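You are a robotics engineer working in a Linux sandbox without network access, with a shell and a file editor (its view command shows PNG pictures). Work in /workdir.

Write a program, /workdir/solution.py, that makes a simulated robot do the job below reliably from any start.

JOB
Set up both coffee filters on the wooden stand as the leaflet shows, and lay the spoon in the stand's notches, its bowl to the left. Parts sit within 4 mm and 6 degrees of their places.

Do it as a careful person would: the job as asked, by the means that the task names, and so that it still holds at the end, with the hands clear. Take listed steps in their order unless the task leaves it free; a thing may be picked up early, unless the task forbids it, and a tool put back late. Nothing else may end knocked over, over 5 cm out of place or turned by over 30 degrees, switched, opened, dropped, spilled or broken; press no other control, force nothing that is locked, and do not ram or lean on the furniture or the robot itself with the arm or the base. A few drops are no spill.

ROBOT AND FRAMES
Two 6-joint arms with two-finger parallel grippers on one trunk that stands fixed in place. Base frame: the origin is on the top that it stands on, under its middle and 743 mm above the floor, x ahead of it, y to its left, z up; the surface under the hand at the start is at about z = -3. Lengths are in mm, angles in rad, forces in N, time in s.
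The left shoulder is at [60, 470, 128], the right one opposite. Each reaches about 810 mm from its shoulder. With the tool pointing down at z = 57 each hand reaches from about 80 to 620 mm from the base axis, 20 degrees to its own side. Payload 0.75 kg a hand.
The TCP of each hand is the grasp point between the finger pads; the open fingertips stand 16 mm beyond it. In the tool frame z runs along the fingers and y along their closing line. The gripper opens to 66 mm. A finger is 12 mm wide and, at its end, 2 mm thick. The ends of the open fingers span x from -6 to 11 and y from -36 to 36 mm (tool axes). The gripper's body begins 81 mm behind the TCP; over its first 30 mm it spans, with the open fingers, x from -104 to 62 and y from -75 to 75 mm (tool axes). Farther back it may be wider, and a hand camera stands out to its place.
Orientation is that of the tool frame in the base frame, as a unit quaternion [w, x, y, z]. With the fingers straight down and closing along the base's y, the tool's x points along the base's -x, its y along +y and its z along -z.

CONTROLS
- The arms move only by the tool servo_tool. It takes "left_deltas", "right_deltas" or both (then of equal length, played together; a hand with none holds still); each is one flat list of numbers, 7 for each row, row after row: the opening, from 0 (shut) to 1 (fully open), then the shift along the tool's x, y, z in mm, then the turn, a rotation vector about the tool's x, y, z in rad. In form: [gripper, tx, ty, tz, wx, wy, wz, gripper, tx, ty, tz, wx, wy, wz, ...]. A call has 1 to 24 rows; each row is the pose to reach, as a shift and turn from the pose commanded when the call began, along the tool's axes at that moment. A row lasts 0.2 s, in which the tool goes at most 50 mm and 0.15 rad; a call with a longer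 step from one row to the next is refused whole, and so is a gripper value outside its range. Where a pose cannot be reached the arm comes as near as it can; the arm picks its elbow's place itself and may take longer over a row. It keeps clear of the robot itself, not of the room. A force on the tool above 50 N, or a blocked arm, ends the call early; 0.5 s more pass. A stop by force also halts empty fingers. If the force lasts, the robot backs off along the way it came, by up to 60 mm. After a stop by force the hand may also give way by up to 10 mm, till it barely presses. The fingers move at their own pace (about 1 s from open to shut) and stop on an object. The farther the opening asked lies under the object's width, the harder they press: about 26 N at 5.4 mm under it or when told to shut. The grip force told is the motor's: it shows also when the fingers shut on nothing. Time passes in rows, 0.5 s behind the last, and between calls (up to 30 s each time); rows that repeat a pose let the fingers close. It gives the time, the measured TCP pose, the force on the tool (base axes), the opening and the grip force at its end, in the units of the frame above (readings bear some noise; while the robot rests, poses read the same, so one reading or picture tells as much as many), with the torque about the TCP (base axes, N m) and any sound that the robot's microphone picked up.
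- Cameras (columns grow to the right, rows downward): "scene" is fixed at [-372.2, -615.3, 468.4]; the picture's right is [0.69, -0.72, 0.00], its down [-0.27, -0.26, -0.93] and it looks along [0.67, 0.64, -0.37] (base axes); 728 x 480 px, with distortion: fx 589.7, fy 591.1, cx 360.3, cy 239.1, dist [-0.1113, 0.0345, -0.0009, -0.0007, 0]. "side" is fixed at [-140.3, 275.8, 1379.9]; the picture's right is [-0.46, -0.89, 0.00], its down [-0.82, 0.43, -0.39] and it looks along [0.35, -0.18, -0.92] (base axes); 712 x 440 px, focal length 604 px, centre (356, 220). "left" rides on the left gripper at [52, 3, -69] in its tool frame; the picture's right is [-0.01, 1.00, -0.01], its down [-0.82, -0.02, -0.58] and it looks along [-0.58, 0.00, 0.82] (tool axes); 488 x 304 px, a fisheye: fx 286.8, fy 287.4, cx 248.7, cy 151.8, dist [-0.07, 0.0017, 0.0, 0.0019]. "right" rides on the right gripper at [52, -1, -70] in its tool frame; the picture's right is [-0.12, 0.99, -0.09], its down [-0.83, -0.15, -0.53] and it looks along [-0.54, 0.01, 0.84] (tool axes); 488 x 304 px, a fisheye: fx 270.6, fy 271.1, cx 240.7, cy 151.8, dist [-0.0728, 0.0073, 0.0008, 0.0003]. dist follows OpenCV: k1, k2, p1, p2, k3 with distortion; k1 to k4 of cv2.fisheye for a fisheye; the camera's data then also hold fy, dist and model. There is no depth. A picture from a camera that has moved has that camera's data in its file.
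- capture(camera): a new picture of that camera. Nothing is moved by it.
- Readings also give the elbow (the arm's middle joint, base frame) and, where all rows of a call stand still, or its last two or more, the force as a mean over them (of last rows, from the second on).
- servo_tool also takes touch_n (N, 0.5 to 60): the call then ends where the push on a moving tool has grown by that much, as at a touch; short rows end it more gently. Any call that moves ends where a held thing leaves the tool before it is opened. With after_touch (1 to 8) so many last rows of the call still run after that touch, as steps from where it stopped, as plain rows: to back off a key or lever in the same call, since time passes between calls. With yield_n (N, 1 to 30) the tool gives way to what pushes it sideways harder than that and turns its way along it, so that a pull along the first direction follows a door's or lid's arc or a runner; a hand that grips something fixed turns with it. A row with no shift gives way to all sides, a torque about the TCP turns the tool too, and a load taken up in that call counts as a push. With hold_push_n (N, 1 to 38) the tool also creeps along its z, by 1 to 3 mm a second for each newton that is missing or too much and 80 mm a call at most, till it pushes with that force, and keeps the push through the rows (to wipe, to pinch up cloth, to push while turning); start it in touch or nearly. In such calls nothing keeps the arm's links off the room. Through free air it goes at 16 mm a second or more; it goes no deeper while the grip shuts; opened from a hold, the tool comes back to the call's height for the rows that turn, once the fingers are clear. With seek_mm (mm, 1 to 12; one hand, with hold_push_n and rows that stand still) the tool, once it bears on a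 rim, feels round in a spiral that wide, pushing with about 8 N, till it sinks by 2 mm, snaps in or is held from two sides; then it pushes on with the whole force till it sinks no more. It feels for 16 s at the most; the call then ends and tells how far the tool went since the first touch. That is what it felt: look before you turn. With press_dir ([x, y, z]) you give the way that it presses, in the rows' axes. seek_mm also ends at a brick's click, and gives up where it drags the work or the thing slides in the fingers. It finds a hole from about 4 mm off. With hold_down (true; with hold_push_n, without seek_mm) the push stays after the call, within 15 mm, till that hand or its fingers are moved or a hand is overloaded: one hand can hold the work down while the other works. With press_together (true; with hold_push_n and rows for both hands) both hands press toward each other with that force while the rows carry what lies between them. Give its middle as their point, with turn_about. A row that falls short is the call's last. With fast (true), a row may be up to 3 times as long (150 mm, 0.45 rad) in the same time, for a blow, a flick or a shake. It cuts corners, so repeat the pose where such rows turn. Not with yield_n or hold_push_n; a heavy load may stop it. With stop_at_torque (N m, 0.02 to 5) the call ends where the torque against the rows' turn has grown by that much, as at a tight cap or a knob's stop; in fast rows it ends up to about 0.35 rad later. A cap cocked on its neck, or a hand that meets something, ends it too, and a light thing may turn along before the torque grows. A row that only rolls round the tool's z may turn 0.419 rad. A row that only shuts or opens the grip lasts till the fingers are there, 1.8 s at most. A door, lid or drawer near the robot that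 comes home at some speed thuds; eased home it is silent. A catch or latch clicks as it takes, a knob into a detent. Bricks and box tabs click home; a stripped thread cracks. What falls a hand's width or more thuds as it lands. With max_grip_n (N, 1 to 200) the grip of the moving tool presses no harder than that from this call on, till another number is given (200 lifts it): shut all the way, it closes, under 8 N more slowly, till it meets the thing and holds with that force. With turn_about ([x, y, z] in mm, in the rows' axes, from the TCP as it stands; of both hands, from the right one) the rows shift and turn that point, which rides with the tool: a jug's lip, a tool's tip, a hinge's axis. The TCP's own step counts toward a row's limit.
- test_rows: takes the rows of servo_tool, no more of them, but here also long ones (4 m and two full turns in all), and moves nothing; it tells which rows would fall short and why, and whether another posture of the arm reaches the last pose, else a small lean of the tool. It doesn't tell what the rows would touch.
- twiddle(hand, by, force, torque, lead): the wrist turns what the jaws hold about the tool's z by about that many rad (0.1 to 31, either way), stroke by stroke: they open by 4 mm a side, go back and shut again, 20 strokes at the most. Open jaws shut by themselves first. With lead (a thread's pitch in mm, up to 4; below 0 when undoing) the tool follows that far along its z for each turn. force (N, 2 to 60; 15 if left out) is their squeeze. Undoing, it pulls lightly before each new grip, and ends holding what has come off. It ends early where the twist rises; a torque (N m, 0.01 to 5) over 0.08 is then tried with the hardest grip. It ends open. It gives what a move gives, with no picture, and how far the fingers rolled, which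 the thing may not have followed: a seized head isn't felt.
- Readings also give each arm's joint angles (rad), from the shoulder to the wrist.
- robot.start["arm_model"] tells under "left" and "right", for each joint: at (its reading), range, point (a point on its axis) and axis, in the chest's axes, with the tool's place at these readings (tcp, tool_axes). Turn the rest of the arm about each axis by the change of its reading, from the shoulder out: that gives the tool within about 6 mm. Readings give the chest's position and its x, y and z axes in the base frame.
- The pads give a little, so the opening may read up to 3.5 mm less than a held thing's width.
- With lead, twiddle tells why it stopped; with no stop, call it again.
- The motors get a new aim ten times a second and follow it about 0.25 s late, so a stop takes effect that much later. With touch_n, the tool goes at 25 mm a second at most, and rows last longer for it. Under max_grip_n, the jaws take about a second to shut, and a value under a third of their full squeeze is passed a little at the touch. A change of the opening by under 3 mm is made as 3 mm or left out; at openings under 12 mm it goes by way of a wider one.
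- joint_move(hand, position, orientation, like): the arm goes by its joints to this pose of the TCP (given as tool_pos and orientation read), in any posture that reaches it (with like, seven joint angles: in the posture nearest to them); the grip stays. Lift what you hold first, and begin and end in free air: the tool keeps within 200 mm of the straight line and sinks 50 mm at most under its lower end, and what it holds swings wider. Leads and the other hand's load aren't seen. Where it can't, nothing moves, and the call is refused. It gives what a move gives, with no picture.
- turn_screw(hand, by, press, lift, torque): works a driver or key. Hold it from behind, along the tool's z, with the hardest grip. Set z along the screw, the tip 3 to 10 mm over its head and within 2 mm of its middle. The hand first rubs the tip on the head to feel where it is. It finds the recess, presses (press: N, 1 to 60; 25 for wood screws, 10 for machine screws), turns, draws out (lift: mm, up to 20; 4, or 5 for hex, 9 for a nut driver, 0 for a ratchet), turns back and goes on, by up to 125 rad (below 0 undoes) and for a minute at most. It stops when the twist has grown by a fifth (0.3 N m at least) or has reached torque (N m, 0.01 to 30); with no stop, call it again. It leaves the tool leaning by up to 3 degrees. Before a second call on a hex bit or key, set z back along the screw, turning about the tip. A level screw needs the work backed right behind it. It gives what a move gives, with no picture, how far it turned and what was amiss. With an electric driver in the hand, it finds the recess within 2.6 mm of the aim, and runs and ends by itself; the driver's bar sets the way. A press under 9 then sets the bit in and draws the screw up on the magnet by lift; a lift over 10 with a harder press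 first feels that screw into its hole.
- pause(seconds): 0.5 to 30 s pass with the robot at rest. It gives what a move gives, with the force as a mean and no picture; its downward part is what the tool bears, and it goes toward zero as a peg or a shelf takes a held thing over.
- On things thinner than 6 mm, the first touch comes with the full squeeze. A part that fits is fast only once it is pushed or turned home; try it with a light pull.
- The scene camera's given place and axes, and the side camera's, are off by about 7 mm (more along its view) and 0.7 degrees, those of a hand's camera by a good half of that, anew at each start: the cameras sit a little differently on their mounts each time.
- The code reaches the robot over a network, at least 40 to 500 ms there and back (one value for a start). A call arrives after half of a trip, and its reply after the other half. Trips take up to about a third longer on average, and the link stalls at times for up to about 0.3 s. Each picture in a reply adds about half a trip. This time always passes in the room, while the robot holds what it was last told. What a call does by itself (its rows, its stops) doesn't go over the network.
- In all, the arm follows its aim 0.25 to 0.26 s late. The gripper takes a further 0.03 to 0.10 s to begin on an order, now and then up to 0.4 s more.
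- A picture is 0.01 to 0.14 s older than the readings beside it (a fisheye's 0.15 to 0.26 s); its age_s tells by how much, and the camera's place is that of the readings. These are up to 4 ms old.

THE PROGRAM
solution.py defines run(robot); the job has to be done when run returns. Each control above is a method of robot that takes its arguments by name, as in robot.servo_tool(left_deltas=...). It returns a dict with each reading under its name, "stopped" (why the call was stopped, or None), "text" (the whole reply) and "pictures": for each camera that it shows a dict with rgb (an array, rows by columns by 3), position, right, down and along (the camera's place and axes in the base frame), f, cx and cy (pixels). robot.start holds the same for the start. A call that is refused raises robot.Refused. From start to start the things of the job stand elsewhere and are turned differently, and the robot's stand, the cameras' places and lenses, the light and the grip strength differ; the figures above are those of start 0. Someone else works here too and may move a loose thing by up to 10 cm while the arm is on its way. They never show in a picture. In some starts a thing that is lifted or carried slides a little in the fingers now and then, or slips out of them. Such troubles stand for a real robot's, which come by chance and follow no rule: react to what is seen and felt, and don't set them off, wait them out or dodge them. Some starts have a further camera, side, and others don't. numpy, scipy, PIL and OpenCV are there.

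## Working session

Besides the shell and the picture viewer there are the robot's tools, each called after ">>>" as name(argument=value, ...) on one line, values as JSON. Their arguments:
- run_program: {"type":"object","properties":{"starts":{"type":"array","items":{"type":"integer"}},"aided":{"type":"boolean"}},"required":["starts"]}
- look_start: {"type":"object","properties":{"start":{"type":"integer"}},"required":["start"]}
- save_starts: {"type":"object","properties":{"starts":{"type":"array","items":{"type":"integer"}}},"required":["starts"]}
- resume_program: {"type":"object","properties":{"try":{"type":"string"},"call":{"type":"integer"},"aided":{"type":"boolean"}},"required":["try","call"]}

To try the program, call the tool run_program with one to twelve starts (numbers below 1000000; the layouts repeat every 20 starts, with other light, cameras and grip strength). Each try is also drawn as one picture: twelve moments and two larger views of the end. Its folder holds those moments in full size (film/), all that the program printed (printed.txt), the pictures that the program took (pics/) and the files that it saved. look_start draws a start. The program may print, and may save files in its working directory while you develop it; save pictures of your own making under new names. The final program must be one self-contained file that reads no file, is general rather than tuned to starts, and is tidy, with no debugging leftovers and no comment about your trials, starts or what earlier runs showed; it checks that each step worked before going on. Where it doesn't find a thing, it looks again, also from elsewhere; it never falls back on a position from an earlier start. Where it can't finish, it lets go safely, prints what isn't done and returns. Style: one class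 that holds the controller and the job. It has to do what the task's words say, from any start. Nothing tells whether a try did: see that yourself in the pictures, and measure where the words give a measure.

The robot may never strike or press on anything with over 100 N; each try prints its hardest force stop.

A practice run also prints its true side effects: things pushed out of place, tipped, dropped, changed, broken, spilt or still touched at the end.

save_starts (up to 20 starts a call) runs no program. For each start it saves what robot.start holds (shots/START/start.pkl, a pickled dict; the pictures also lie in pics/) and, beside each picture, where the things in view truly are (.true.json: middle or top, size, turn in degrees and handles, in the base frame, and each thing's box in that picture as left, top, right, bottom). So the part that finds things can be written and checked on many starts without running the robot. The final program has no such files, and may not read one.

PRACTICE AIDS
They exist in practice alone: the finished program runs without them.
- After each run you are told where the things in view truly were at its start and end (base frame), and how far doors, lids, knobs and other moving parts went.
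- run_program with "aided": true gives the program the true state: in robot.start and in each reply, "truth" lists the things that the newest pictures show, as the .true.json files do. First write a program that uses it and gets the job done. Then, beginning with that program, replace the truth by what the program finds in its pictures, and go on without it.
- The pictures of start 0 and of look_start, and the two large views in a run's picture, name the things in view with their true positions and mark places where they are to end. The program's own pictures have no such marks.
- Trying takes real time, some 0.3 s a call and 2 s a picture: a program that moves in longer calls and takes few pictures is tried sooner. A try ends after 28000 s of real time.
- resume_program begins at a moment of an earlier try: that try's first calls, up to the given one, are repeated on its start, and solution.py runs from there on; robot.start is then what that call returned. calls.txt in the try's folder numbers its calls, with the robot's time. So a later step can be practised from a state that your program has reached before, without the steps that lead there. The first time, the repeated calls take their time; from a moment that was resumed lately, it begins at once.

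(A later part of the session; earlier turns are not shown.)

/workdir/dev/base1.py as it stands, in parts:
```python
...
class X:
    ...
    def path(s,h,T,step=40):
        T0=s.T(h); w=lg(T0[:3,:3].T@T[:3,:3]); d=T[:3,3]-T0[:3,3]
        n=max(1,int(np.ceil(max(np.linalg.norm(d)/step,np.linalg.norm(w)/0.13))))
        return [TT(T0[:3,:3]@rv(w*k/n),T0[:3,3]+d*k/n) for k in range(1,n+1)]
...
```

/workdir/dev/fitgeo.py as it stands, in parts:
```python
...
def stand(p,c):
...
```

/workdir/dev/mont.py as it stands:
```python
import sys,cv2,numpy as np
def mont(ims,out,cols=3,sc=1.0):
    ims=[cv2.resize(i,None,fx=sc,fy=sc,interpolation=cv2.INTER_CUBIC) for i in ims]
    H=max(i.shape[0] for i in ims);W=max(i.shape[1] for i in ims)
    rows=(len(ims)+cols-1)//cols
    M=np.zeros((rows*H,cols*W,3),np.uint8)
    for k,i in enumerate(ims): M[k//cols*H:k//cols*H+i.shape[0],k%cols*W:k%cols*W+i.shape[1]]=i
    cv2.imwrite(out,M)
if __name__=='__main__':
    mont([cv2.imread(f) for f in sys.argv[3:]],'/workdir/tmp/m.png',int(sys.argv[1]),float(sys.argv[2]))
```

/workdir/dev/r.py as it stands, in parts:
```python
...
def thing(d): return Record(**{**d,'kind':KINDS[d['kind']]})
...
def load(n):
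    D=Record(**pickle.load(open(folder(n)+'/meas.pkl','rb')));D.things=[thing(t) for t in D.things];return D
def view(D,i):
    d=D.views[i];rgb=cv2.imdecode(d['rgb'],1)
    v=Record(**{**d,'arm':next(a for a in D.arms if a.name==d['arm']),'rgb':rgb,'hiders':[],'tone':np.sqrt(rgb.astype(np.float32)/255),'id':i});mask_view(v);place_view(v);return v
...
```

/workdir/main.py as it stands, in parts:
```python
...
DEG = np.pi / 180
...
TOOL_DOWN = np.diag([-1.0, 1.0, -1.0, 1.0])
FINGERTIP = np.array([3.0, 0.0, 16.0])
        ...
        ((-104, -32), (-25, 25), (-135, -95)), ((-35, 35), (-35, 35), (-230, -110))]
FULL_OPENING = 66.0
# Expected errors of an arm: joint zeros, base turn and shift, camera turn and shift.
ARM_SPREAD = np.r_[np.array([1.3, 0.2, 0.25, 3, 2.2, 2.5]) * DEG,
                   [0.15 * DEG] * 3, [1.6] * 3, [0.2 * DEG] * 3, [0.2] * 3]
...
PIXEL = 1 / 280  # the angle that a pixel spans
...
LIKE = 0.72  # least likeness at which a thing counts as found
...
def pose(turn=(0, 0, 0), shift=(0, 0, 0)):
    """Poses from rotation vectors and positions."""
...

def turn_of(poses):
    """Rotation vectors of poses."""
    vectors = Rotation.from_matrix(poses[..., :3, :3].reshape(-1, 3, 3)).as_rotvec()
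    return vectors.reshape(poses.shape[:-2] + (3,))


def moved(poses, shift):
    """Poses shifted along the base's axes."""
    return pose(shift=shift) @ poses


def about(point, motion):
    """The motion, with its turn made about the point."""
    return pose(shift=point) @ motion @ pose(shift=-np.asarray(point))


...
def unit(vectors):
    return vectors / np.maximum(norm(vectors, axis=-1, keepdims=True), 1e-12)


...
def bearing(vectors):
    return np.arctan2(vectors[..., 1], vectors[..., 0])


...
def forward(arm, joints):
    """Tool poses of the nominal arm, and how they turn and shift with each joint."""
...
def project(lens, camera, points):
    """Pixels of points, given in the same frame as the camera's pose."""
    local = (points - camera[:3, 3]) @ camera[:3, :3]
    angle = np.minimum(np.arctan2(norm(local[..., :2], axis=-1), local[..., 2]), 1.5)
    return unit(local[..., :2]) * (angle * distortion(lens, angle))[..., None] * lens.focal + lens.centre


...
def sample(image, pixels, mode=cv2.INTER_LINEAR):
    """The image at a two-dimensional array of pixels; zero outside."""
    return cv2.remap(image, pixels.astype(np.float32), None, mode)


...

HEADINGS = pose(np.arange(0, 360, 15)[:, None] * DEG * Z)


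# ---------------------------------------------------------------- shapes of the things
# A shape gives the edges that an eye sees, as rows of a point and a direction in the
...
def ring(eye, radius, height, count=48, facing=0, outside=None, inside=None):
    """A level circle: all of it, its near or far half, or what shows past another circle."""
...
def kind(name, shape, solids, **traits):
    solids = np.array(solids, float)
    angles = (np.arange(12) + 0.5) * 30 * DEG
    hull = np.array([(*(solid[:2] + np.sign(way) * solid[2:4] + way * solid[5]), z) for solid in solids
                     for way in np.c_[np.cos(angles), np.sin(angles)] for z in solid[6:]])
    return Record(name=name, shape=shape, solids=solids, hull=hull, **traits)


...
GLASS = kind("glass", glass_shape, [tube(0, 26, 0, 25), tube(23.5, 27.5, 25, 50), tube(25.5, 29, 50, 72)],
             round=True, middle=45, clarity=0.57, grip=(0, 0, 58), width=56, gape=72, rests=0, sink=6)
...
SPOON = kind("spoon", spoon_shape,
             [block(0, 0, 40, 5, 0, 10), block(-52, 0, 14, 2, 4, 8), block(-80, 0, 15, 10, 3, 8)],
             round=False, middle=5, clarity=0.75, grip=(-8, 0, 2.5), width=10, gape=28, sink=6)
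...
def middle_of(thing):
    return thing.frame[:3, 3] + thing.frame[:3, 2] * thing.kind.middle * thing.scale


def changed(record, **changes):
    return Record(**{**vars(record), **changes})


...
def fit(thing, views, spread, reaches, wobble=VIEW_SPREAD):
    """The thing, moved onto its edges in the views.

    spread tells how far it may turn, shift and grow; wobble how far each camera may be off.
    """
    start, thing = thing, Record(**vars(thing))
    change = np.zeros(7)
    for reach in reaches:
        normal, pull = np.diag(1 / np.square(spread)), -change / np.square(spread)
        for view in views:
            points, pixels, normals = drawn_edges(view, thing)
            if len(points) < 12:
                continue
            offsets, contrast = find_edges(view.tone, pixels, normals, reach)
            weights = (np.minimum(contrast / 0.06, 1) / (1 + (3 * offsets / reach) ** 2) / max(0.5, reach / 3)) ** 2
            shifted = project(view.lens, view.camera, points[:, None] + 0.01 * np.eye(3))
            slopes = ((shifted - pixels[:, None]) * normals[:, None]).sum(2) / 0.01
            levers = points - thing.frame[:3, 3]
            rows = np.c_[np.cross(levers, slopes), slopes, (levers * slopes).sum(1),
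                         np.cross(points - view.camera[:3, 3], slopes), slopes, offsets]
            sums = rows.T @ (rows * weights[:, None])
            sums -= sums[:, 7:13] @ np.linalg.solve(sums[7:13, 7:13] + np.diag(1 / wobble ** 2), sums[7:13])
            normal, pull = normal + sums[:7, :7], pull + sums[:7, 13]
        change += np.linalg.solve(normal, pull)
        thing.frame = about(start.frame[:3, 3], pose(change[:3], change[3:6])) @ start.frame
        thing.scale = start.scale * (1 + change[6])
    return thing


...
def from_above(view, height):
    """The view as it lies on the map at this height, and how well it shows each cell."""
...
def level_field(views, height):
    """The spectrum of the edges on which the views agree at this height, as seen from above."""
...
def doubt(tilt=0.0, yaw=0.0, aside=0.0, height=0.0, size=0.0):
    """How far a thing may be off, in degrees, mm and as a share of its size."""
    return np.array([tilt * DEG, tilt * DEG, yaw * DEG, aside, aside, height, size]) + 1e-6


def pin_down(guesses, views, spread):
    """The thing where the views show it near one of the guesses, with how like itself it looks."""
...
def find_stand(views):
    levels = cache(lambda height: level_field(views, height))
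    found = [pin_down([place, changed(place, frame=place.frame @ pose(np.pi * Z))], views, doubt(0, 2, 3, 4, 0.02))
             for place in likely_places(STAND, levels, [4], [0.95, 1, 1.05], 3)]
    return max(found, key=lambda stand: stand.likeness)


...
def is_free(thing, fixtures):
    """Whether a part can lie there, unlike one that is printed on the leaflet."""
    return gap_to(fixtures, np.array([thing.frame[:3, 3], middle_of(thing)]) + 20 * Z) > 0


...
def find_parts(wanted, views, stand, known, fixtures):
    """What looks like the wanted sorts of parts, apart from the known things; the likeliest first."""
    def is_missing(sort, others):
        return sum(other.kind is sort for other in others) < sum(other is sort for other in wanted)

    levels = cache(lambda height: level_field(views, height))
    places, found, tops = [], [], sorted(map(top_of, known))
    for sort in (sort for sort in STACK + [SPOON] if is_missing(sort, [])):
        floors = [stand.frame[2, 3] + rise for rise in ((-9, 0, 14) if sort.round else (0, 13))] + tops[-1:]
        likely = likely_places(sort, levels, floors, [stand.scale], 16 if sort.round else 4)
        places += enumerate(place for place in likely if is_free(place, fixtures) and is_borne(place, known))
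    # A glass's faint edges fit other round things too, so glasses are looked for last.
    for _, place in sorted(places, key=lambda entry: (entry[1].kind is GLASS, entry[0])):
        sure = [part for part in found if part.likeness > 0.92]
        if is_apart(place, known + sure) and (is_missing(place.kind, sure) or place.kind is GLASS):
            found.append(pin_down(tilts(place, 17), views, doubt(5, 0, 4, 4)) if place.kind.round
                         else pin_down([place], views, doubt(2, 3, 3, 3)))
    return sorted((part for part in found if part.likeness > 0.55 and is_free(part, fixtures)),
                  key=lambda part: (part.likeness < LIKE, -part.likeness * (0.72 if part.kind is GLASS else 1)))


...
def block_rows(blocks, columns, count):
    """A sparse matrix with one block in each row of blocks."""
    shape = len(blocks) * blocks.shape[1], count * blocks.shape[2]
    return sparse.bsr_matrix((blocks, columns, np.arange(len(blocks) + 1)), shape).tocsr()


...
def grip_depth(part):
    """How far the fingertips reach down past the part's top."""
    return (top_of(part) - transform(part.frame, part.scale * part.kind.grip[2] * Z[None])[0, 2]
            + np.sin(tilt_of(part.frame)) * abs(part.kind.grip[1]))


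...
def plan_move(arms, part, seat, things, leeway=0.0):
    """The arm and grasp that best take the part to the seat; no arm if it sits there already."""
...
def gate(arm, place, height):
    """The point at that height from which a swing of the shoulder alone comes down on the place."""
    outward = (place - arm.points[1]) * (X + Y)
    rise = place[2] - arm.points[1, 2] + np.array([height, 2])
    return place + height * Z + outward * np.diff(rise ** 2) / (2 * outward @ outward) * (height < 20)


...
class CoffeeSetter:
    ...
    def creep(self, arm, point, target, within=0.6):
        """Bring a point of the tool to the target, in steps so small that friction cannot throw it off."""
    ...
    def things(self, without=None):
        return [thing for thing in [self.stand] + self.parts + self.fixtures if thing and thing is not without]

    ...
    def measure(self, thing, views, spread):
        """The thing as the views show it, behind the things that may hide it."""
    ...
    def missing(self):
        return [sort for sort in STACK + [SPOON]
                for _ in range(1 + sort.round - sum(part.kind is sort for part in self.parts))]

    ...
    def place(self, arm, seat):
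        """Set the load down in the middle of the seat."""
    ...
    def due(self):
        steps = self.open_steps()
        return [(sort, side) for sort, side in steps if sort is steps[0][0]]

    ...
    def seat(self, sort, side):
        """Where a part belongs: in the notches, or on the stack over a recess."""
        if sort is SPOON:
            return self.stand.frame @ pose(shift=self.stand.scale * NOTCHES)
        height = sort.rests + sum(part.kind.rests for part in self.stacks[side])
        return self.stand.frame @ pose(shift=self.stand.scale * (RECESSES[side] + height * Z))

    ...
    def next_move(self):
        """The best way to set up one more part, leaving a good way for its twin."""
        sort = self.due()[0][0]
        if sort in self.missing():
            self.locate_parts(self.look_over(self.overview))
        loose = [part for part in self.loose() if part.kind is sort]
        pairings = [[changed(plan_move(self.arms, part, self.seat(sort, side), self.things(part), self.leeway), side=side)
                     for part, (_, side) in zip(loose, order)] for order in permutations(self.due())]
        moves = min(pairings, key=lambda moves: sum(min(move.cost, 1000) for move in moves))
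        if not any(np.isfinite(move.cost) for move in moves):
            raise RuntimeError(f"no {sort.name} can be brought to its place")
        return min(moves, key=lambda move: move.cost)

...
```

View /workdir/tmp/m.png

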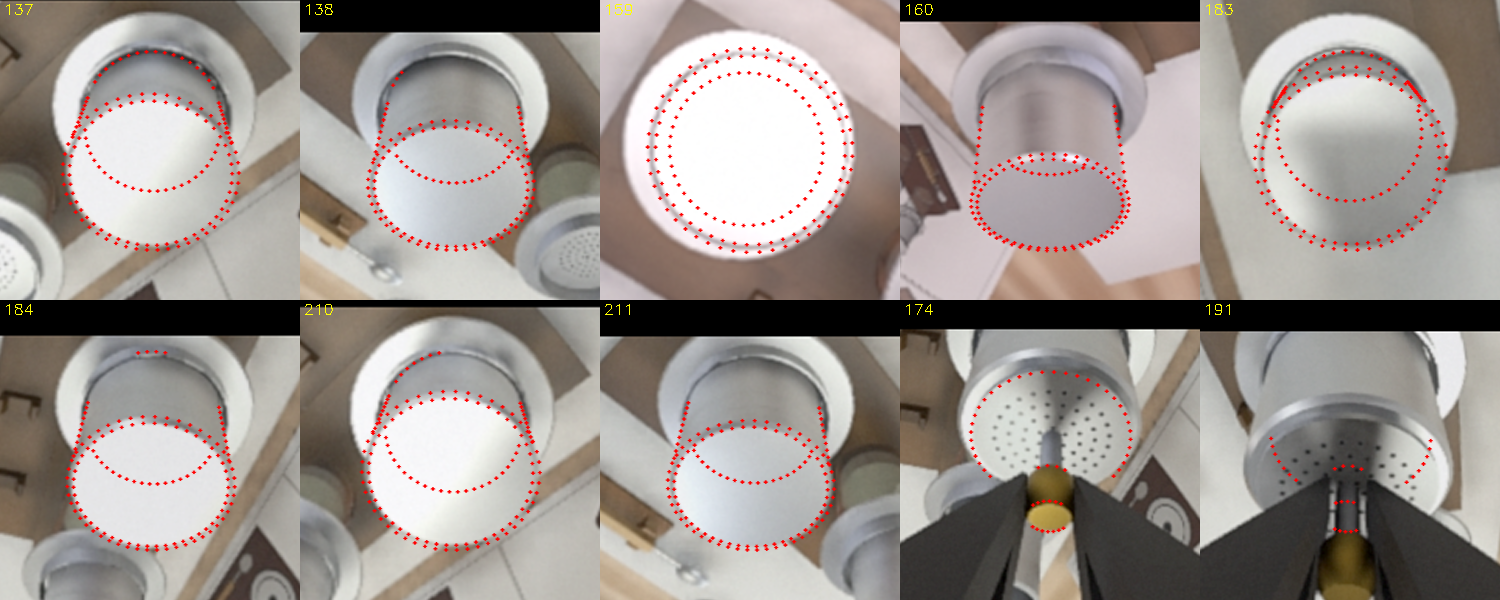

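```bash
cd /workdir; ./lg 32_72 1040 1260
```

```text
1051 meas disc [169, 170] like 0.46 d [-1.2 0.6 2.5] tilt 7.4>14.4
1059 meas disc [171, 172] like 0.81 d [-0.5 -0. 0.3] tilt 19.9>23.2
1059 FAIL set_up the disc was not where it should be
1067 meas stand [173, 174] like 0.83 d [-0.5 -0.2 0.2] tilt 0.0>0.0
1075 meas cup [175, 176] like 1.07 d [-0.1 -1.1 -0.1] tilt 0.4>0.4
1084 meas cup [177, 178] like 1.04 d [0.4 1. 0.3] tilt 0.5>0.2
1084 PICK disc left [223.6 -7.6 2.5] tilt 20 polar [-72.8 502.2 40.7 -77.7 7.8 11.1]
1088 meas disc [179] like 0.97 d [-0.3 -0.1 0.3] tilt 19.7>19.6
1091 meas disc [179, 180] like 0.97 d [-0.1 0.1 -0.1] tilt 19.6>19.6
1097 creep 6 from [-3.2 -2. -16.6] to [0.1 -0.2 -1.4] j3 80
1104 creep 7 from [0.1 -0.2 -14.9] to [0.1 0.3 -0.4] j3 81
1105 grip 0 -> 11.0 14.7 [-0.4 0.2 -0.1]
1106 lift 25 n1 went [0.1 -2.7 21.8]
1108 meas disc [181] like 0.99 d [-0.3 -0.3 0.7] tilt 19.8>20.8
1113 meas disc [182] like 1.11 d [0.3 0.1 0.9] tilt 1.2>1.4
1113 meas stand [182] like 0.84 d [1.4 0.3 0.3] tilt 0.0>0.0
1119 creep 6 from [1.2 -0.3 -12.1] to [0.4 0. 0.4] j3 66
1130 creep 11 from [0.6 -0.2 -26.6] to [-0.1 -0.2 -1.1] j3 71
1142 land 12 off [-0.7 0.4 -0.] [-7.3, 5.3, -0.1]
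1144 meas disc [183] like 0.65 d [0.5 -2.1 -1.] tilt 1.9>2.2
1144 LOWERED disc [-0. 0.9 -0.1] tilt 1.9
1146 grip 17 -> 17.1 0.1 [0.1 0.1 -0.1]
1147 lift 32 n1 went [-1.5 1.5 30.2]
1147 placed off [-0.8 0.4 -0.1] polar [-43.7 484.7 181.5 -44.5 0.2 -9.2]
1154 meas disc [184, 185] like 1.07 d [1.2 0.7 -0.1] tilt 0.0>0.5
1154 DONE disc [-56. 19. 103.9] tilt 0.5 calls 70
1154 PICK disc left [465. 345.9 5.2] tilt 23 polar [-16.5 432.4 45.4 17.1 -2. -11.9]
1158 meas disc [186] like 0.90 d [-0.3 0.3 0.4] tilt 23.2>22.1
1161 meas disc [186, 187] like 0.89 d [-0.5 0.1 0.7] tilt 22.1>21.9
1167 creep 6 from [-0.5 1.7 -16.2] to [-0.3 0.4 -1.1] j3 106
1172 creep 5 from [-0.3 0.4 -14.7] to [-0.1 0.3 -0.6] j3 107
1173 grip 0 -> 10.3 16.1 [0.2 0.9 0.1]
1174 STOP stopped in row 4 (left hand): the force on the tool passed its limit at 50 N (the readings are from 
1175 lift 25 n2 went [-0.6 0.9 21.9]
1177 meas disc [188] like 0.39 d [-5.1 -3.1 -5.9] tilt 22.4>29.2
1179 grip 17 -> 17.1 0.1 [0. 0. 0.]
1180 lift 33 n1 went [4.5 -1.2 35.6]
1205 meas disc [194, 195] like 0.31 d [0.1 1.9 -0.9] tilt 1.8>8.2
1213 meas disc [196, 197] like 0.74 d [-0.5 0.1 0.8] tilt 22.5>24.4
1213 FAIL pick the disc was not where it should be
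1221 meas stand [198, 199] like 0.83 d [-0.2 0. -0.2] tilt 0.0>0.0
1229 meas cup [200, 201] like 1.08 d [0.2 0.5 0.3] tilt 0.4>0.1
1238 meas cup [202, 203] like 1.02 d [0.3 -0.1 -0.] tilt 0.2>0.2
1238 PICK disc left [465.5 346.3 4.7] tilt 24 polar [-16.8 430.9 43.8 -149.2 -4.1 3.9]
1242 meas disc [204] like 0.90 d [0. -0.4 0.1] tilt 24.4>24.3
1245 meas disc [204, 205] like 0.91 d [0. 0. 0.] tilt 24.3>25.1
1251 creep 6 from [0.6 2.4 -17.2] to [0.4 -0.4 -1.3] j3 96
1257 creep 6 from [0.4 -0.4 -15.1] to [-0.3 0. -1.] j3 97
1258 grip 0 -> 11.0 18.3 [-0.1 0.2 -0.2]
1259 lift 25 n1 went [0.3 -0.6 23.9]
```

```bash
cd /workdir && cat src/40_cal.py; cat mk; awk 'length>110{print FILENAME":"FNR": "length}' src/*.py | tr '\n' ' '
```

```text
# ---------------------------------------------------------------- calibration

def fit_mount(arm, views):
    """Correct the camera's place on the hand by the outline of the open fingers."""
    tone = np.sqrt(np.mean([view.rgb for view in views], 0, np.float32) / 255)
    mean = Record(lens=views[0].lens, camera=arm.mount, tone=tone, hiders=[], free=np.ones(tone.shape[:2], np.uint8))
    fingers = Record(kind=Record(shape=finger_shape), frame=pose(shift=FINGERTIP), scale=1.0)
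    fingers = fit(fingers, [mean], np.r_[[0.15 * DEG] * 3, 3, 3, 3, 1e-6],
                  (24, 20, 16, 12, 8, 6, 4, 3, 2, 2, 1.5, 1.5), VIEW_SPREAD / 100)
    arm.mount = pose(shift=FINGERTIP) @ inv(fingers.frame) @ arm.mount
    for view in views:
        mask_view(view)
        place_view(view)
    arm.window = views[0]


def match_features(views):
    """Features seen in three views or more, as view, feature and sight line of each sighting."""
    sift = cv2.SIFT_create(contrastThreshold=0.02, enable_precise_upscale=True)
    rays, looks, pairs = [], [], []
    for view in views:
        marks, look = sift.detectAndCompute(cv2.cvtColor(view.rgb, cv2.COLOR_RGB2GRAY), view.free)
        look = np.ones((0, 128)) if look is None else look
        rays.append(sight_lines(view.lens, np.reshape([mark.pt for mark in marks], (-1, 2))))
        looks.append(np.sqrt(look / look.sum(1, keepdims=True)))
    first = np.cumsum([0] + [len(look) for look in looks])
    for i, j in combinations([n for n, look in enumerate(looks) if len(look) >= 12], 2):
        alike = looks[i] @ looks[j].T
        best, (second, nearest) = alike.argmax(1), 1 - np.partition(alike, -2)[:, -2:].T
        here = np.flatnonzero((nearest < 0.6 * second) & (alike.argmax(0)[best] == np.arange(len(best))))
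        one, other = views[i].camera, views[j].camera
        skew = np.cross(rays[i][here] @ one[:3, :3].T, rays[j][best[here]] @ other[:3, :3].T)
        here = here[np.abs(skew @ unit((one - other)[:3, 3])) < 0.15]
        if len(here) >= 12:
            flat = [ray[:, :2] / ray[:, 2:] for ray in (rays[i][here], rays[j][best[here]])]
            agree = cv2.findEssentialMat(*flat, np.eye(3), cv2.RANSAC, 0.999, PIXEL)[1]
            if agree is not None and agree.sum() >= 12:
                here = here[agree[:, 0] > 0]
                pairs.extend(zip(first[i] + here, first[j] + best[here]))
    links = sparse.coo_matrix((np.ones(len(pairs)), np.reshape(pairs, (-1, 2)).T), (first[-1],) * 2)
    feature = connected_components(links, directed=False)[1]
    keep = np.bincount(feature)[feature] >= 3
    return (np.repeat(np.arange(len(views)), np.diff(first))[keep],
            np.unique(feature[keep], return_inverse=True)[1], np.vstack(rays)[keep])


def camera_slopes(arms, views):
    """How each view's camera turns and shifts with each error of the arms."""
    slopes = np.zeros((len(views), 6, len(arms), len(ARM_SPREAD)))
    for a, arm in enumerate(arms):
        own = [n for n, view in enumerate(views) if view.arm is arm]
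        joints = np.array([views[n].joints for n in own])
        cameras = tool_at(arm, joints) @ camera_on_tool(arm)
        for k, step in enumerate(1e-5 * np.eye(len(ARM_SPREAD))):
            varied = Record(**{**vars(arm), "errors": arm.errors + step})
            after = tool_at(varied, joints) @ camera_on_tool(varied)
            slopes[own, :, a, k] = np.c_[turn_of(after @ inv(cameras)), (after - cameras)[:, :3, 3]] / 1e-5
    return slopes.reshape(6 * len(views), -1)


def block_rows(blocks, columns, count):
    """A sparse matrix with one block in each row of blocks."""
    shape = len(blocks) * blocks.shape[1], count * blocks.shape[2]
    return sparse.bsr_matrix((blocks, columns, np.arange(len(blocks) + 1)), shape).tocsr()


def calibrate(arms, views):
    """Find the arms' errors by bundle adjustment; give the room's points that were fixed well."""
    seen_in, feature, rays = match_features(views)
    count = feature.max() + 1
    gather = sparse.csr_matrix((np.ones(len(feature)), (feature, np.arange(len(feature)))))
    sideways = unit(np.cross(rays, Y))
    across = np.stack([sideways, np.cross(rays, sideways)], 1)
    spread = np.r_[np.tile(ARM_SPREAD, len(arms)), np.tile(VIEW_SPREAD, len(views))]
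    errors = np.concatenate([arm.errors for arm in arms] + [np.zeros(6 * len(views))])
    weights, distance = np.ones(len(rays)), np.full(len(rays), 400.0)
    for tolerance in np.maximum(0.6, 30 * 0.72 ** np.arange(24)):
        cameras = np.array([about(view.camera[:3, 3], pose(wobble[:3], wobble[3:])) @ view.camera
                            for view, wobble in zip(views, errors[-6 * len(views):].reshape(-1, 6))])
        eyes, planes = cameras[seen_in, :3, 3], across @ np.swapaxes(cameras[seen_in, :3, :3], 1, 2)
        ahead = np.cross(planes[:, 0], planes[:, 1])
        for _ in range(2):
            stiff = (np.swapaxes(planes, 1, 2) @ planes + 1e-5 * np.eye(3)) * (weights / distance ** 2)[:, None, None]
            total = (gather @ stiff.reshape(-1, 9)).reshape(-1, 3, 3)
            guesses = (stiff @ (eyes + distance[:, None] * ahead)[..., None])[..., 0]
            points = np.linalg.solve(total, (gather @ guesses)[..., None])[..., 0]
            sight = points[feature] - eyes
            distance = np.clip(norm(sight, axis=1), 120, 5000)
            misses = (planes @ unit(sight)[..., None])[..., 0] / PIXEL
            weights = (1 + (norm(misses, axis=1) / tolerance) ** 2) ** -1.5
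        trust = np.sqrt(weights)[:, None] / max(0.35, tolerance / 3)
        by_point = (planes / PIXEL - misses[..., None] * unit(sight)[:, None]) * (trust / distance[:, None])[..., None]
        by_camera = np.concatenate([np.cross(by_point, sight[:, None]), -by_point], 2)
        looseness = inv((gather @ (np.swapaxes(by_point, 1, 2) @ by_point).reshape(-1, 9)).reshape(-1, 3, 3) + 1e-6 * np.eye(3))
        rows = sparse.hstack([block_rows(by_camera, seen_in, len(views)), (misses * trust).reshape(-1, 1)]).tocsr()
        coupling = rows.T @ block_rows(by_point, feature, count)
        sums = (rows.T @ rows - coupling @ block_rows(looseness, np.arange(count), count) @ coupling.T).toarray()
        slopes = np.c_[camera_slopes(arms, views), np.eye(6 * len(views))]
        errors = errors - np.linalg.solve(slopes.T @ sums[:-1, :-1] @ slopes + np.diag(spread ** -2),
                                          slopes.T @ sums[:-1, -1] + errors / spread ** 2)
        for arm, found in zip(arms, errors[:-6 * len(views)].reshape(len(arms), -1)):
            arm.errors = found
        for view in views:
            place_view(view)
    calibrate.info = seen_in, norm(misses, axis=1), inv(slopes.T @ sums[:-1, :-1] @ slopes + np.diag(spread ** -2)), errors  #DEV
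    return points[(np.trace(looseness, axis1=1, axis2=2) < 25) & (gather @ (weights > 0.3) >= 3)]
#!/bin/bash
# ./mk [hook files] : builds main.py (with #DEV lines), final.py (without) and solution.py (main + hooks, or final)
cd /workdir; cat src/*.py > main.py; grep -v '#DEV' main.py > final.py
if [ $# -gt 0 ]; then cat main.py "$@" > solution.py; else cp final.py solution.py; fi
python3 -c "import ast;ast.parse(open('solution.py').read());ast.parse(open('final.py').read())"
src/30_fit.py:88: 114 src/30_fit.py:230: 113 src/30_fit.py:266: 116 src/35_find.py:24: 113 src/35_find.py:117: 114 src/35_find.py:122: 115 src/35_find.py:161: 112 src/35_find.py:168: 116 src/35_find.py:181: 113 src/35_find.py:190: 117 src/40_cal.py:8: 117 src/40_cal.py:85: 118 src/40_cal.py:94: 119 src/40_cal.py:96: 128 src/40_cal.py:97: 115 src/40_cal.py:99: 113 src/40_cal.py:107: 129 src/50_plan.py:37: 118 src/50_plan.py:75: 122 src/50_plan.py:80: 111 src/50_plan.py:115: 117 src/50_plan.py:119: 118 src/50_plan.py:125: 119 src/50_plan.py:137: 114 src/70_ctl.py:21: 112 src/70_ctl.py:58: 111 src/70_ctl.py:131: 111 src/70_ctl.py:158: 113 src/70_ctl.py:246: 113 src/70_ctl.py:280: 112 src/70_ctl.py:312: 116 src/70_ctl.py:340: 113 src/70_ctl.py:387: 122 
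```

```bash
cd /workdir/dev && grep "^1174" ../runs/032_start72/log.txt; python r.py 32_72 1 3 186 187 188
```

```text
1174   STOP stopped in row 4 (left hand): the force on the tool passed its limit at 50 N (the readings are from after the stop); the commanded pose is now the measured one [1.2, -0.8, 3.2] 0.0
```

View /workdir/tmp/m.png

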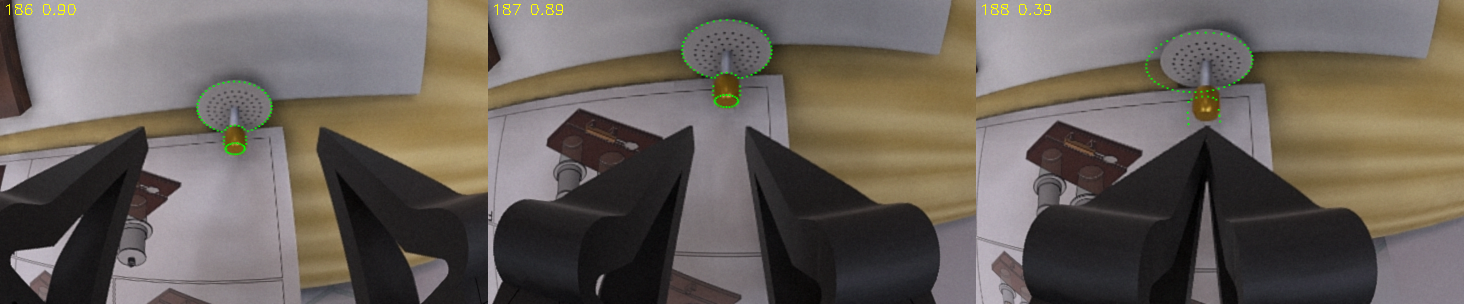

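```bash
cd /workdir && cat dev/ed.py; awk 'length>110{print FILENAME":"FNR": "$0}' src/*.py
```

```text
def sub(f,a,b):
    f='/workdir/src/'+f;s=open(f).read();assert s.count(a)==1,(f,a,s.count(a));open(f,'w').write(s.replace(a,b))
def between(f,a,b,new):
    f='/workdir/src/'+f;s=open(f).read();i=s.index(a);j=s.index(b,i) if b else len(s);open(f,'w').write(s[:i]+new+s[j:])
H,G,F,N,K,P,C='10_head.py 20_geo.py 30_fit.py 35_find.py 40_cal.py 50_plan.py 70_ctl.py'.split()
src/30_fit.py:88:                 for circle in (ring(eye - middle, 26, 16, 40), ring(eye - middle, 26, 10, 40, inside=(24.5, 16)))]
src/30_fit.py:230:     slope = norm(profile[:, 6:] ** 2 - profile[:, :-6] ** 2, axis=2) / (2 * profile.mean((1, 2))[:, None] + 0.01)
src/30_fit.py:266:             weights = (np.minimum(contrast / 0.06, 1) / (1 + (3 * offsets / reach) ** 2) / max(0.5, reach / 3)) ** 2
src/35_find.py:24:         changes = np.r_[changes, random.choice(changes, tries) + share * spread * random.normal(size=(tries, 7))]
src/35_find.py:117:     return [thing] + [changed(thing, frame=frame) for frame in about(middle_of(thing), pose(turns)) @ thing.frame]
src/35_find.py:122:     found = [pin_down([place, changed(place, frame=place.frame @ pose(np.pi * Z))], views, doubt(0, 2, 3, 4, 0.02))
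src/35_find.py:161:                   key=lambda part: (part.likeness < LIKE, -part.likeness * (0.72 if part.kind is GLASS else 1)))
src/35_find.py:168:         (now, weight), (before, earlier) = (from_above(one, stand.frame[2, 3] + 20) for one in (view, view.repeats))
src/35_find.py:181:     points = points[(points[:, 0] > stand.frame[0, 3] + 70) & (points[:, 2] > table + 15) & (points[:, 2] < 280)]
src/35_find.py:190:     frame = pose(bearing(-along) * Z, (plane[0] + plane[1] * middle, middle, table)) @ pose(-np.arctan(plane[2]) * X)
src/40_cal.py:8:     mean = Record(lens=views[0].lens, camera=arm.mount, tone=tone, hiders=[], free=np.ones(tone.shape[:2], np.uint8))
src/40_cal.py:85:             stiff = (np.swapaxes(planes, 1, 2) @ planes + 1e-5 * np.eye(3)) * (weights / distance ** 2)[:, None, None]
src/40_cal.py:94:         by_point = (planes / PIXEL - misses[..., None] * unit(sight)[:, None]) * (trust / distance[:, None])[..., None]
src/40_cal.py:96:         looseness = inv((gather @ (np.swapaxes(by_point, 1, 2) @ by_point).reshape(-1, 9)).reshape(-1, 3, 3) + 1e-6 * np.eye(3))
src/40_cal.py:97:         rows = sparse.hstack([block_rows(by_camera, seen_in, len(views)), (misses * trust).reshape(-1, 1)]).tocsr()
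src/40_cal.py:99:         sums = (rows.T @ rows - coupling @ block_rows(looseness, np.arange(count), count) @ coupling.T).toarray()
src/40_cal.py:107:     calibrate.info = seen_in, norm(misses, axis=1), inv(slopes.T @ sums[:-1, :-1] @ slopes + np.diag(spread ** -2)), errors  #DEV
src/50_plan.py:37:     return np.where(gap > least - 3, 9 * np.maximum(1 - gap / wish, 0) ** 2 + 25 * np.maximum(least - gap, 0), np.inf)
src/50_plan.py:75:         costs += 15 * (norm((tools - miss)[..., :3, 3], axis=-1) < 20) * (norm(turn_of(tools @ inv(miss)), axis=-1) < 0.3)
src/50_plan.py:80:     """For each hold the best pose of the part on its seat, and its cost; a load keeps its stance if it can."""
src/50_plan.py:115:     tools = (pose(shift=middle_of(thing)) @ HEADINGS @ leans[:, None] @ TOOL_DOWN @ pose(shift=ahead)[:, None, None])
src/50_plan.py:119:     shown = sample(arm.window.free, project(arm.window.lens, np.eye(4), outline).reshape(-1, len(thing.kind.hull), 2))
src/50_plan.py:125:         costs += 12 * np.maximum(1 - norm(unit(sight) - unit(view.camera[:3, 3] - middle_of(thing)), axis=-1) / 0.8, 0)
src/50_plan.py:137:     polar[:, 1] -= np.maximum(norm(wrist[:, :2], axis=1) - np.sqrt(np.maximum(594 ** 2 - wrist[:, 2] ** 2, 0)), 0)
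src/70_ctl.py:21:             deltas = inv(forward(arm, before + arm.lead + done)[0]) @ forward(arm, before + arm.lead + chunk)[0]
src/70_ctl.py:58:         """Play a small step of the joints, while the wrist takes a point of the tool part of the way aside."""
src/70_ctl.py:131:         return [thing for thing in [self.stand] + self.parts + self.fixtures if thing and thing is not without]
src/70_ctl.py:158:         hiders = [other for other in [self.stand] + self.parts if other is not thing and other.kind is not GLASS]
src/70_ctl.py:246:         seen = self.measure(thing, views, doubt(3 if thing.kind.round else 0.7 * (thing.kind is SPOON), 3, 3, 1))
src/70_ctl.py:280:         if all(self.creep(arm, FINGERTIP, target + height * Z, 0.8) for height in (grip_depth(thing) + 5, 0.5)):
src/70_ctl.py:312:         if all(self.creep(arm, foot, gate(arm, place, depth + 6)) for depth in sorted({sink, min(sink, 10)})[::-1]):
src/70_ctl.py:340:         return [(sort, side) for sort, side in steps if all(part.kind is not sort for part in self.stacks[side])]
src/70_ctl.py:387:         pairings = [[changed(plan_move(self.arms, part, self.seat(sort, side), self.things(part), self.leeway), side=side)
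```

>>> save_starts(starts=[900000,900001,900002,900003,900004,900005,900006,900007,900008,900009,523450,523451,523452,523453,523454,523455,523456,523457,523458,523459])

```text
shots/900000: start.pkl, pics/000_scene.true.json, pics/000_right.true.json, pics/000_left.true.json, pics/000_side.true.json
shots/900001: start.pkl, pics/000_scene.true.json, pics/000_right.true.json, pics/000_left.true.json, pics/000_side.true.json
shots/900002: start.pkl, pics/000_scene.true.json, pics/000_right.true.json, pics/000_left.true.json, pics/000_side.true.json
shots/900003: start.pkl, pics/000_scene.true.json, pics/000_right.true.json, pics/000_left.true.json, pics/000_side.true.json
shots/900004: start.pkl, pics/000_scene.true.json, pics/000_right.true.json, pics/000_left.true.json, pics/000_side.true.json
shots/900005: start.pkl, pics/000_scene.true.json, pics/000_right.true.json, pics/000_left.true.json, pics/000_side.true.json
shots/900006: start.pkl, pics/000_scene.true.json, pics/000_right.true.json, pics/000_left.true.json, pics/000_side.true.json
shots/900007: start.pkl, pics/000_scene.true.json, pics/000_right.true.json, pics/000_left.true.json, pics/000_side.true.json
shots/900008: start.pkl, pics/000_scene.true.json, pics/000_right.true.json, pics/000_left.true.json, pics/000_side.true.json
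shots/900009: start.pkl, pics/000_scene.true.json, pics/000_right.true.json, pics/000_left.true.json, pics/000_side.true.json
shots/523450: start.pkl, pics/000_scene.true.json, pics/000_right.true.json, pics/000_left.true.json, pics/000_side.true.json
shots/523451: start.pkl, pics/000_scene.true.json, pics/000_right.true.json, pics/000_left.true.json, pics/000_side.true.json
shots/523452: start.pkl, pics/000_scene.true.json, pics/000_right.true.json, pics/000_left.true.json, pics/000_side.true.json
shots/523453: start.pkl, pics/000_scene.true.json, pics/000_right.true.json, pics/000_left.true.json, pics/000_side.true.json
shots/523454: start.pkl, pics/000_scene.true.json, pics/000_right.true.json, pics/000_left.true.json, pics/000_side.true.json
shots/523455: start.pkl, pics/000_scene.true.json, pics/000_right.true.json, pics/000_left.true.json, pics/000_side.true.json
shots/523456: start.pkl, pics/000_scene.true.json, pics/000_right.true.json, pics/000_left.true.json, pics/000_side.true.json
shots/523457: start.pkl, pics/000_scene.true.json, pics/000_right.true.json, pics/000_left.true.json, pics/000_side.true.json
shots/523458: start.pkl, pics/000_scene.true.json, pics/000_right.true.json, pics/000_left.true.json, pics/000_side.true.json
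shots/523459: start.pkl, pics/000_scene.true.json, pics/000_right.true.json, pics/000_left.true.json, pics/000_side.true.json
```

```bash
cd /workdir && cat > tmp/cmp.py <<'E'
import json,glob,numpy as np
def th(n):
    out={}
    for f in glob.glob(f'shots/{n}/pics/*.true.json'):
        d=json.load(open(f)); d=d if isinstance(d,list) else d.get('things',d)
        for t in d: out[(t['name'],tuple(t.get('centre',t.get('top'))))]=t
    return list(out.values())
for n in list(range(900000,900010))+list(range(523450,523460)):
    A,B=th(n),th(n%20);P=[t for t in A if any(k in t['name'] for k in('coffee','filter'))]
    d=[min([np.linalg.norm(np.subtract(t['centre'],u['centre'])) for u in B if u['name']==t['name']]+[999]) for t in P]
    s=[t for t in A if 'coffee stand' in t['name']][0]
    print(n,len(P),'maxd %.0f'%max(d),'stand',s['centre'],s['yaw'],s['size'][0],[(t['name'].split()[-1],t['tilt']) for t in P if t.get('tilt',0)>12])
E
python tmp/cmp.py
```

```text
900000 13 maxd 9 stand [324.0, 5.0, 19.0] -93.0 216.0 [('disc', 22)]
900001 13 maxd 0 stand [330.0, -71.0, 11.0] -92.0 205.0 [('plate', 16)]
900002 13 maxd 1 stand [404.0, 35.0, 19.0] -99.0 236.0 [('cup', 16), ('lid', 15)]
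900003 13 maxd 2 stand [380.0, -6.0, 13.0] -87.0 233.0 [('plate', 16), ('disc', 19), ('lid', 19), ('lid', 13)]
900004 13 maxd 1 stand [236.0, -31.0, 18.0] -97.0 227.0 [('disc', 14)]
900005 13 maxd 1 stand [333.0, -26.0, 14.0] -85.0 207.0 [('plate', 14), ('lid', 16), ('plate', 21)]
900006 13 maxd 2 stand [353.0, -46.0, 18.0] -89.0 229.0 [('plate', 17)]
900007 13 maxd 1 stand [367.0, 3.0, 14.0] -93.0 230.0 [('plate', 18), ('cup', 18), ('disc', 15)]
900008 13 maxd 0 stand [398.0, 88.0, 13.0] -82.0 217.0 [('cup', 15), ('plate', 20)]
900009 13 maxd 0 stand [370.0, 87.0, 16.0] -93.0 212.0 [('disc', 25)]
523450 13 maxd 0 stand [402.0, -61.0, 17.0] 84.0 203.0 []
523451 13 maxd 1 stand [365.0, 75.0, 16.0] -84.0 218.0 [('disc', 16), ('lid', 21)]
523452 13 maxd 2 stand [398.0, 78.0, 17.0] 92.0 220.0 [('disc', 19)]
523453 13 maxd 5 stand [313.0, 45.0, 16.0] -85.0 229.0 [('plate', 21), ('plate', 15)]
523454 13 maxd 1 stand [280.0, 5.0, 17.0] -84.0 217.0 [('lid', 16)]
523455 13 maxd 1 stand [357.0, -46.0, 13.0] -88.0 237.0 [('plate', 14)]
523456 13 maxd 2 stand [392.0, 33.0, 19.0] -100.0 236.0 [('disc', 16), ('disc', 21)]
523457 13 maxd 1 stand [379.0, 13.0, 19.0] -90.0 215.0 [('plate', 18), ('disc', 19)]
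523458 13 maxd 4 stand [365.0, -33.0, 21.0] -89.0 203.0 [('cup', 18), ('lid', 19)]
523459 13 maxd 0 stand [305.0, -14.0, 14.0] -91.0 209.0 [('plate', 18)]
```

```bash
cd /workdir && cp main.py tmp/main_032.py && cat > tmp/e.py <<'E'
import sys;sys.path.insert(0,'dev');from ed import *
sub(F,'''                for circle in (ring(eye - middle, 26, 16, 40), ring(eye - middle, 26, 10, 40, inside=(24.5, 16)))]''',
'''                for circle in (ring(eye - middle, 26, 16, 40),
                               ring(eye - middle, 26, 10, 40, inside=(24.5, 16)))]''')
sub(F,'''    slope = norm(profile[:, 6:] ** 2 - profile[:, :-6] ** 2, axis=2) / (2 * profile.mean((1, 2))[:, None] + 0.01)
''','''    slope = norm(profile[:, 6:] ** 2 - profile[:, :-6] ** 2, axis=2)
    slope /= 2 * profile.mean((1, 2))[:, None] + 0.01
''')
sub(F,'''            weights = (np.minimum(contrast / 0.06, 1) / (1 + (3 * offsets / reach) ** 2) / max(0.5, reach / 3)) ** 2
''','''            trust = np.minimum(contrast / 0.06, 1) / (1 + (3 * offsets / reach) ** 2) / max(0.5, reach / 3)
''')
sub(F,"sums = rows.T @ (rows * weights[:, None])","sums = rows.T @ (rows * trust[:, None] ** 2)")
sub(N,'''        changes = np.r_[changes, random.choice(changes, tries) + share * spread * random.normal(size=(tries, 7))]
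''','''        drawn = random.choice(changes, tries) + share * spread * random.normal(size=(tries, 7))
        changes = np.r_[changes, drawn]
''')
sub(N,'''    return [thing] + [changed(thing, frame=frame) for frame in about(middle_of(thing), pose(turns)) @ thing.frame]
''','''    leaning = about(middle_of(thing), pose(turns)) @ thing.frame
    return [thing] + [changed(thing, frame=frame) for frame in leaning]
''')
sub(N,'''    found = [pin_down([place, changed(place, frame=place.frame @ pose(np.pi * Z))], views, doubt(0, 2, 3, 4, 0.02))
''','''    found = [pin_down([place, changed(place, frame=place.frame @ pose(np.pi * Z))], views,
                      doubt(0, 2, 3, 4, 0.02))
''')
sub(N,'''    return sorted((part for part in found if part.likeness > 0.55 and is_free(part, fixtures)),
                  key=lambda part: (part.likeness < LIKE, -part.likeness * (0.72 if part.kind is GLASS else 1)))
''','''    return sorted((part for part in found if part.likeness > 0.55 and is_free(part, fixtures)), key=rank)
''')
sub(N,'''    levels = cache(lambda height: level_field(views, height))
    places, found, tops''','''    def rank(part):
        return part.likeness < LIKE, -part.likeness * (0.72 if part.kind is GLASS else 1)

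    levels = cache(lambda height: level_field(views, height))
    places, found, tops''')
sub(N,'''        (now, weight), (before, earlier) = (from_above(one, stand.frame[2, 3] + 20) for one in (view, view.repeats))
''','''        now, weight = from_above(view, stand.frame[2, 3] + 20)
        before, earlier = from_above(view.repeats, stand.frame[2, 3] + 20)
''')
sub(N,'''    points = points[(points[:, 0] > stand.frame[0, 3] + 70) & (points[:, 2] > table + 15) & (points[:, 2] < 280)]
''','''    x, _, z = points.T
    points = points[(x > stand.frame[0, 3] + 70) & (z > table + 15) & (z < 280)]
''')
sub(N,'''    frame = pose(bearing(-along) * Z, (plane[0] + plane[1] * middle, middle, table)) @ pose(-np.arctan(plane[2]) * X)
''','''    foot = plane[0] + plane[1] * middle, middle, table
    frame = pose(bearing(-along) * Z, foot) @ pose(-np.arctan(plane[2]) * X)
''')
sub(K,'''tone=tone, hiders=[], free=np.ones''','''tone=tone, hiders=[],
                  free=np.ones''')
sub(K,'''            stiff = (np.swapaxes(planes, 1, 2) @ planes + 1e-5 * np.eye(3)) * (weights / distance ** 2)[:, None, None]
            total = (gather @ stiff.reshape(-1, 9)).reshape(-1, 3, 3)
''','''            stiff = np.swapaxes(planes, 1, 2) @ planes + 1e-5 * np.eye(3)
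            stiff *= (weights / distance ** 2)[:, None, None]
            total = (gather @ stiff.reshape(-1, 9)).reshape(-1, 3, 3)
''')
sub(K,'''        by_point = (planes / PIXEL - misses[..., None] * unit(sight)[:, None]) * (trust / distance[:, None])[..., None]
''','''        by_point = planes / PIXEL - misses[..., None] * unit(sight)[:, None]
        by_point *= (trust / distance[:, None])[..., None]
''')
sub(K,'''        looseness = inv((gather @ (np.swapaxes(by_point, 1, 2) @ by_point).reshape(-1, 9)).reshape(-1, 3, 3) + 1e-6 * np.eye(3))
        rows = sparse.hstack([block_rows(by_camera, seen_in, len(views)), (misses * trust).reshape(-1, 1)]).tocsr()
        coupling = rows.T @ block_rows(by_point, feature, count)
        sums = (rows.T @ rows - coupling @ block_rows(looseness, np.arange(count), count) @ coupling.T).toarray()
''','''        firmness = gather @ (np.swapaxes(by_point, 1, 2) @ by_point).reshape(-1, 9)
        looseness = inv(firmness.reshape(-1, 3, 3) + 1e-6 * np.eye(3))
        rows = sparse.hstack([block_rows(by_camera, seen_in, len(views)),
                              (misses * trust).reshape(-1, 1)]).tocsr()
        coupling = rows.T @ block_rows(by_point, feature, count)
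        taken_up = coupling @ block_rows(looseness, np.arange(count), count) @ coupling.T
        sums = (rows.T @ rows - taken_up).toarray()
''')
sub(K,'''varied = Record(**{**vars(arm), "errors": arm.errors + step})''','''varied = changed(arm, errors=arm.errors + step)''')
sub(F,'''start, thing = thing, Record(**vars(thing))''','''start, thing = thing, changed(thing)''')
sub(P,'''    return np.where(gap > least - 3, 9 * np.maximum(1 - gap / wish, 0) ** 2 + 25 * np.maximum(least - gap, 0), np.inf)
''','''    cost = 9 * np.maximum(1 - gap / wish, 0) ** 2 + 25 * np.maximum(least - gap, 0)
    return np.where(gap > least - 3, cost, np.inf)
''')
sub(P,'''        costs += 15 * (norm((tools - miss)[..., :3, 3], axis=-1) < 20) * (norm(turn_of(tools @ inv(miss)), axis=-1) < 0.3)
''','''        near = norm((tools - miss)[..., :3, 3], axis=-1) < 20
        costs += 15 * near * (norm(turn_of(tools @ inv(miss)), axis=-1) < 0.3)
''')
sub(P,'''"""For each hold the best pose of the part on its seat, and its cost; a load keeps its stance if it can."""''',
'''"""For each hold the part's best pose on its seat, and its cost; a load keeps its stance if it can."""''')
sub(P,'''    tools = (pose(shift=middle_of(thing)) @ HEADINGS @ leans[:, None] @ TOOL_DOWN @ pose(shift=ahead)[:, None, None])
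''','''    tools = moved(HEADINGS @ leans[:, None] @ TOOL_DOWN @ pose(shift=ahead)[:, None, None], middle_of(thing))
''')
sub(P,'''    shown = sample(arm.window.free, project(arm.window.lens, np.eye(4), outline).reshape(-1, len(thing.kind.hull), 2))
''','''    pixels = project(arm.window.lens, np.eye(4), outline)
    shown = sample(arm.window.free, pixels.reshape(-1, len(thing.kind.hull), 2))
''')
sub(P,'''        costs += 12 * np.maximum(1 - norm(unit(sight) - unit(view.camera[:3, 3] - middle_of(thing)), axis=-1) / 0.8, 0)
''','''        apart = norm(unit(sight) - unit(view.camera[:3, 3] - middle_of(thing)), axis=-1)
        costs += 12 * np.maximum(1 - apart / 0.8, 0)
''')
sub(P,'''    polar[:, 1] -= np.maximum(norm(wrist[:, :2], axis=1) - np.sqrt(np.maximum(594 ** 2 - wrist[:, 2] ** 2, 0)), 0)
''','''    reach = np.sqrt(np.maximum(WRIST_REACH ** 2 - wrist[:, 2] ** 2, 0))
    polar[:, 1] -= np.maximum(norm(wrist[:, :2], axis=1) - reach, 0)
''')
sub(H,'''FULL_OPENING = 66.0
''','''FULL_OPENING = 66.0
WRIST_REACH = 594.0  # from the shoulder
''')
sub(C,'''            deltas = inv(forward(arm, before + arm.lead + done)[0]) @ forward(arm, before + arm.lead + chunk)[0]
''','''            command = before + arm.lead
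            deltas = inv(forward(arm, command + done)[0]) @ forward(arm, command + chunk)[0]
''')
sub(C,'''"""Play a small step of the joints, while the wrist takes a point of the tool part of the way aside."""''',
'''"""Play a small step of the joints, while the wrist takes a point of the tool part way aside."""''')
sub(C,'''        return [thing for thing in [self.stand] + self.parts + self.fixtures if thing and thing is not without]
''','''        return [thing for thing in [self.stand, *self.parts, *self.fixtures] if thing and thing is not without]
''')
sub(C,'''        return [thing for thing in [self.stand, *self.parts, *self.fixtures] if thing and thing is not without]
''','''        known = [self.stand] + self.parts + self.fixtures
        return [thing for thing in known if thing and thing is not without]
''')
sub(C,'''        hiders = [other for other in [self.stand] + self.parts if other is not thing and other.kind is not GLASS]
''','''        hiders = [other for other in [self.stand] + self.parts
                  if other is not thing and other.kind is not GLASS]
''')
sub(C,'''        seen = self.measure(thing, views, doubt(3 if thing.kind.round else 0.7 * (thing.kind is SPOON), 3, 3, 1))
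''','''        tilt = 3 if thing.kind.round else 0.7 if thing.kind is SPOON else 0
        seen = self.measure(thing, views, doubt(tilt, 3, 3, 1))
''')
sub(C,'''        if all(self.creep(arm, FINGERTIP, target + height * Z, 0.8) for height in (grip_depth(thing) + 5, 0.5)):
''','''        if all(self.creep(arm, FINGERTIP, target + rise * Z, 0.8) for rise in (grip_depth(thing) + 5, 0.5)):
''')
sub(C,'''        if all(self.creep(arm, foot, gate(arm, place, depth + 6)) for depth in sorted({sink, min(sink, 10)})[::-1]):
''','''        depths = sorted({sink, min(sink, 10)}, reverse=True)
        if all(self.creep(arm, foot, gate(arm, place, depth + 6)) for depth in depths):
''')
sub(C,'''        return [(sort, side) for sort, side in steps if all(part.kind is not sort for part in self.stacks[side])]
''','''        return [(sort, side) for sort, side in steps
                if all(part.kind is not sort for part in self.stacks[side])]
''')
sub(C,'''        sort = self.due()[0][0]
        if sort in self.missing():''','''        def plan(part, side):
            move = plan_move(self.arms, part, self.seat(sort, side), self.things(part), self.leeway)
            return changed(move, side=side)

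        sort = self.due()[0][0]
        if sort in self.missing():''')
sub(C,'''        pairings = [[changed(plan_move(self.arms, part, self.seat(sort, side), self.things(part), self.leeway), side=side)
                     for part, (_, side) in zip(loose, order)] for order in permutations(self.due())]
''','''        pairings = [[plan(part, side) for part, (_, side) in zip(loose, order)]
                    for order in permutations(self.due())]
''')
sub(G,'''

HEADINGS = pose(np.arange(0, 360, 15)[:, None] * DEG * Z)
''','')
sub(G,'''def turn_of(poses):''','''HEADINGS = pose(np.arange(0, 360, 15)[:, None] * DEG * Z)


def turn_of(poses):''')
E
python tmp/e.py && ./mk dev/log.py && awk 'length>110{print FILENAME":"FNR": "length}' final.py; wc -l final.py; cd dev; python plan.py 0 2>&1 | tail -5
```

```text
1569 final.py
0 17s 
```

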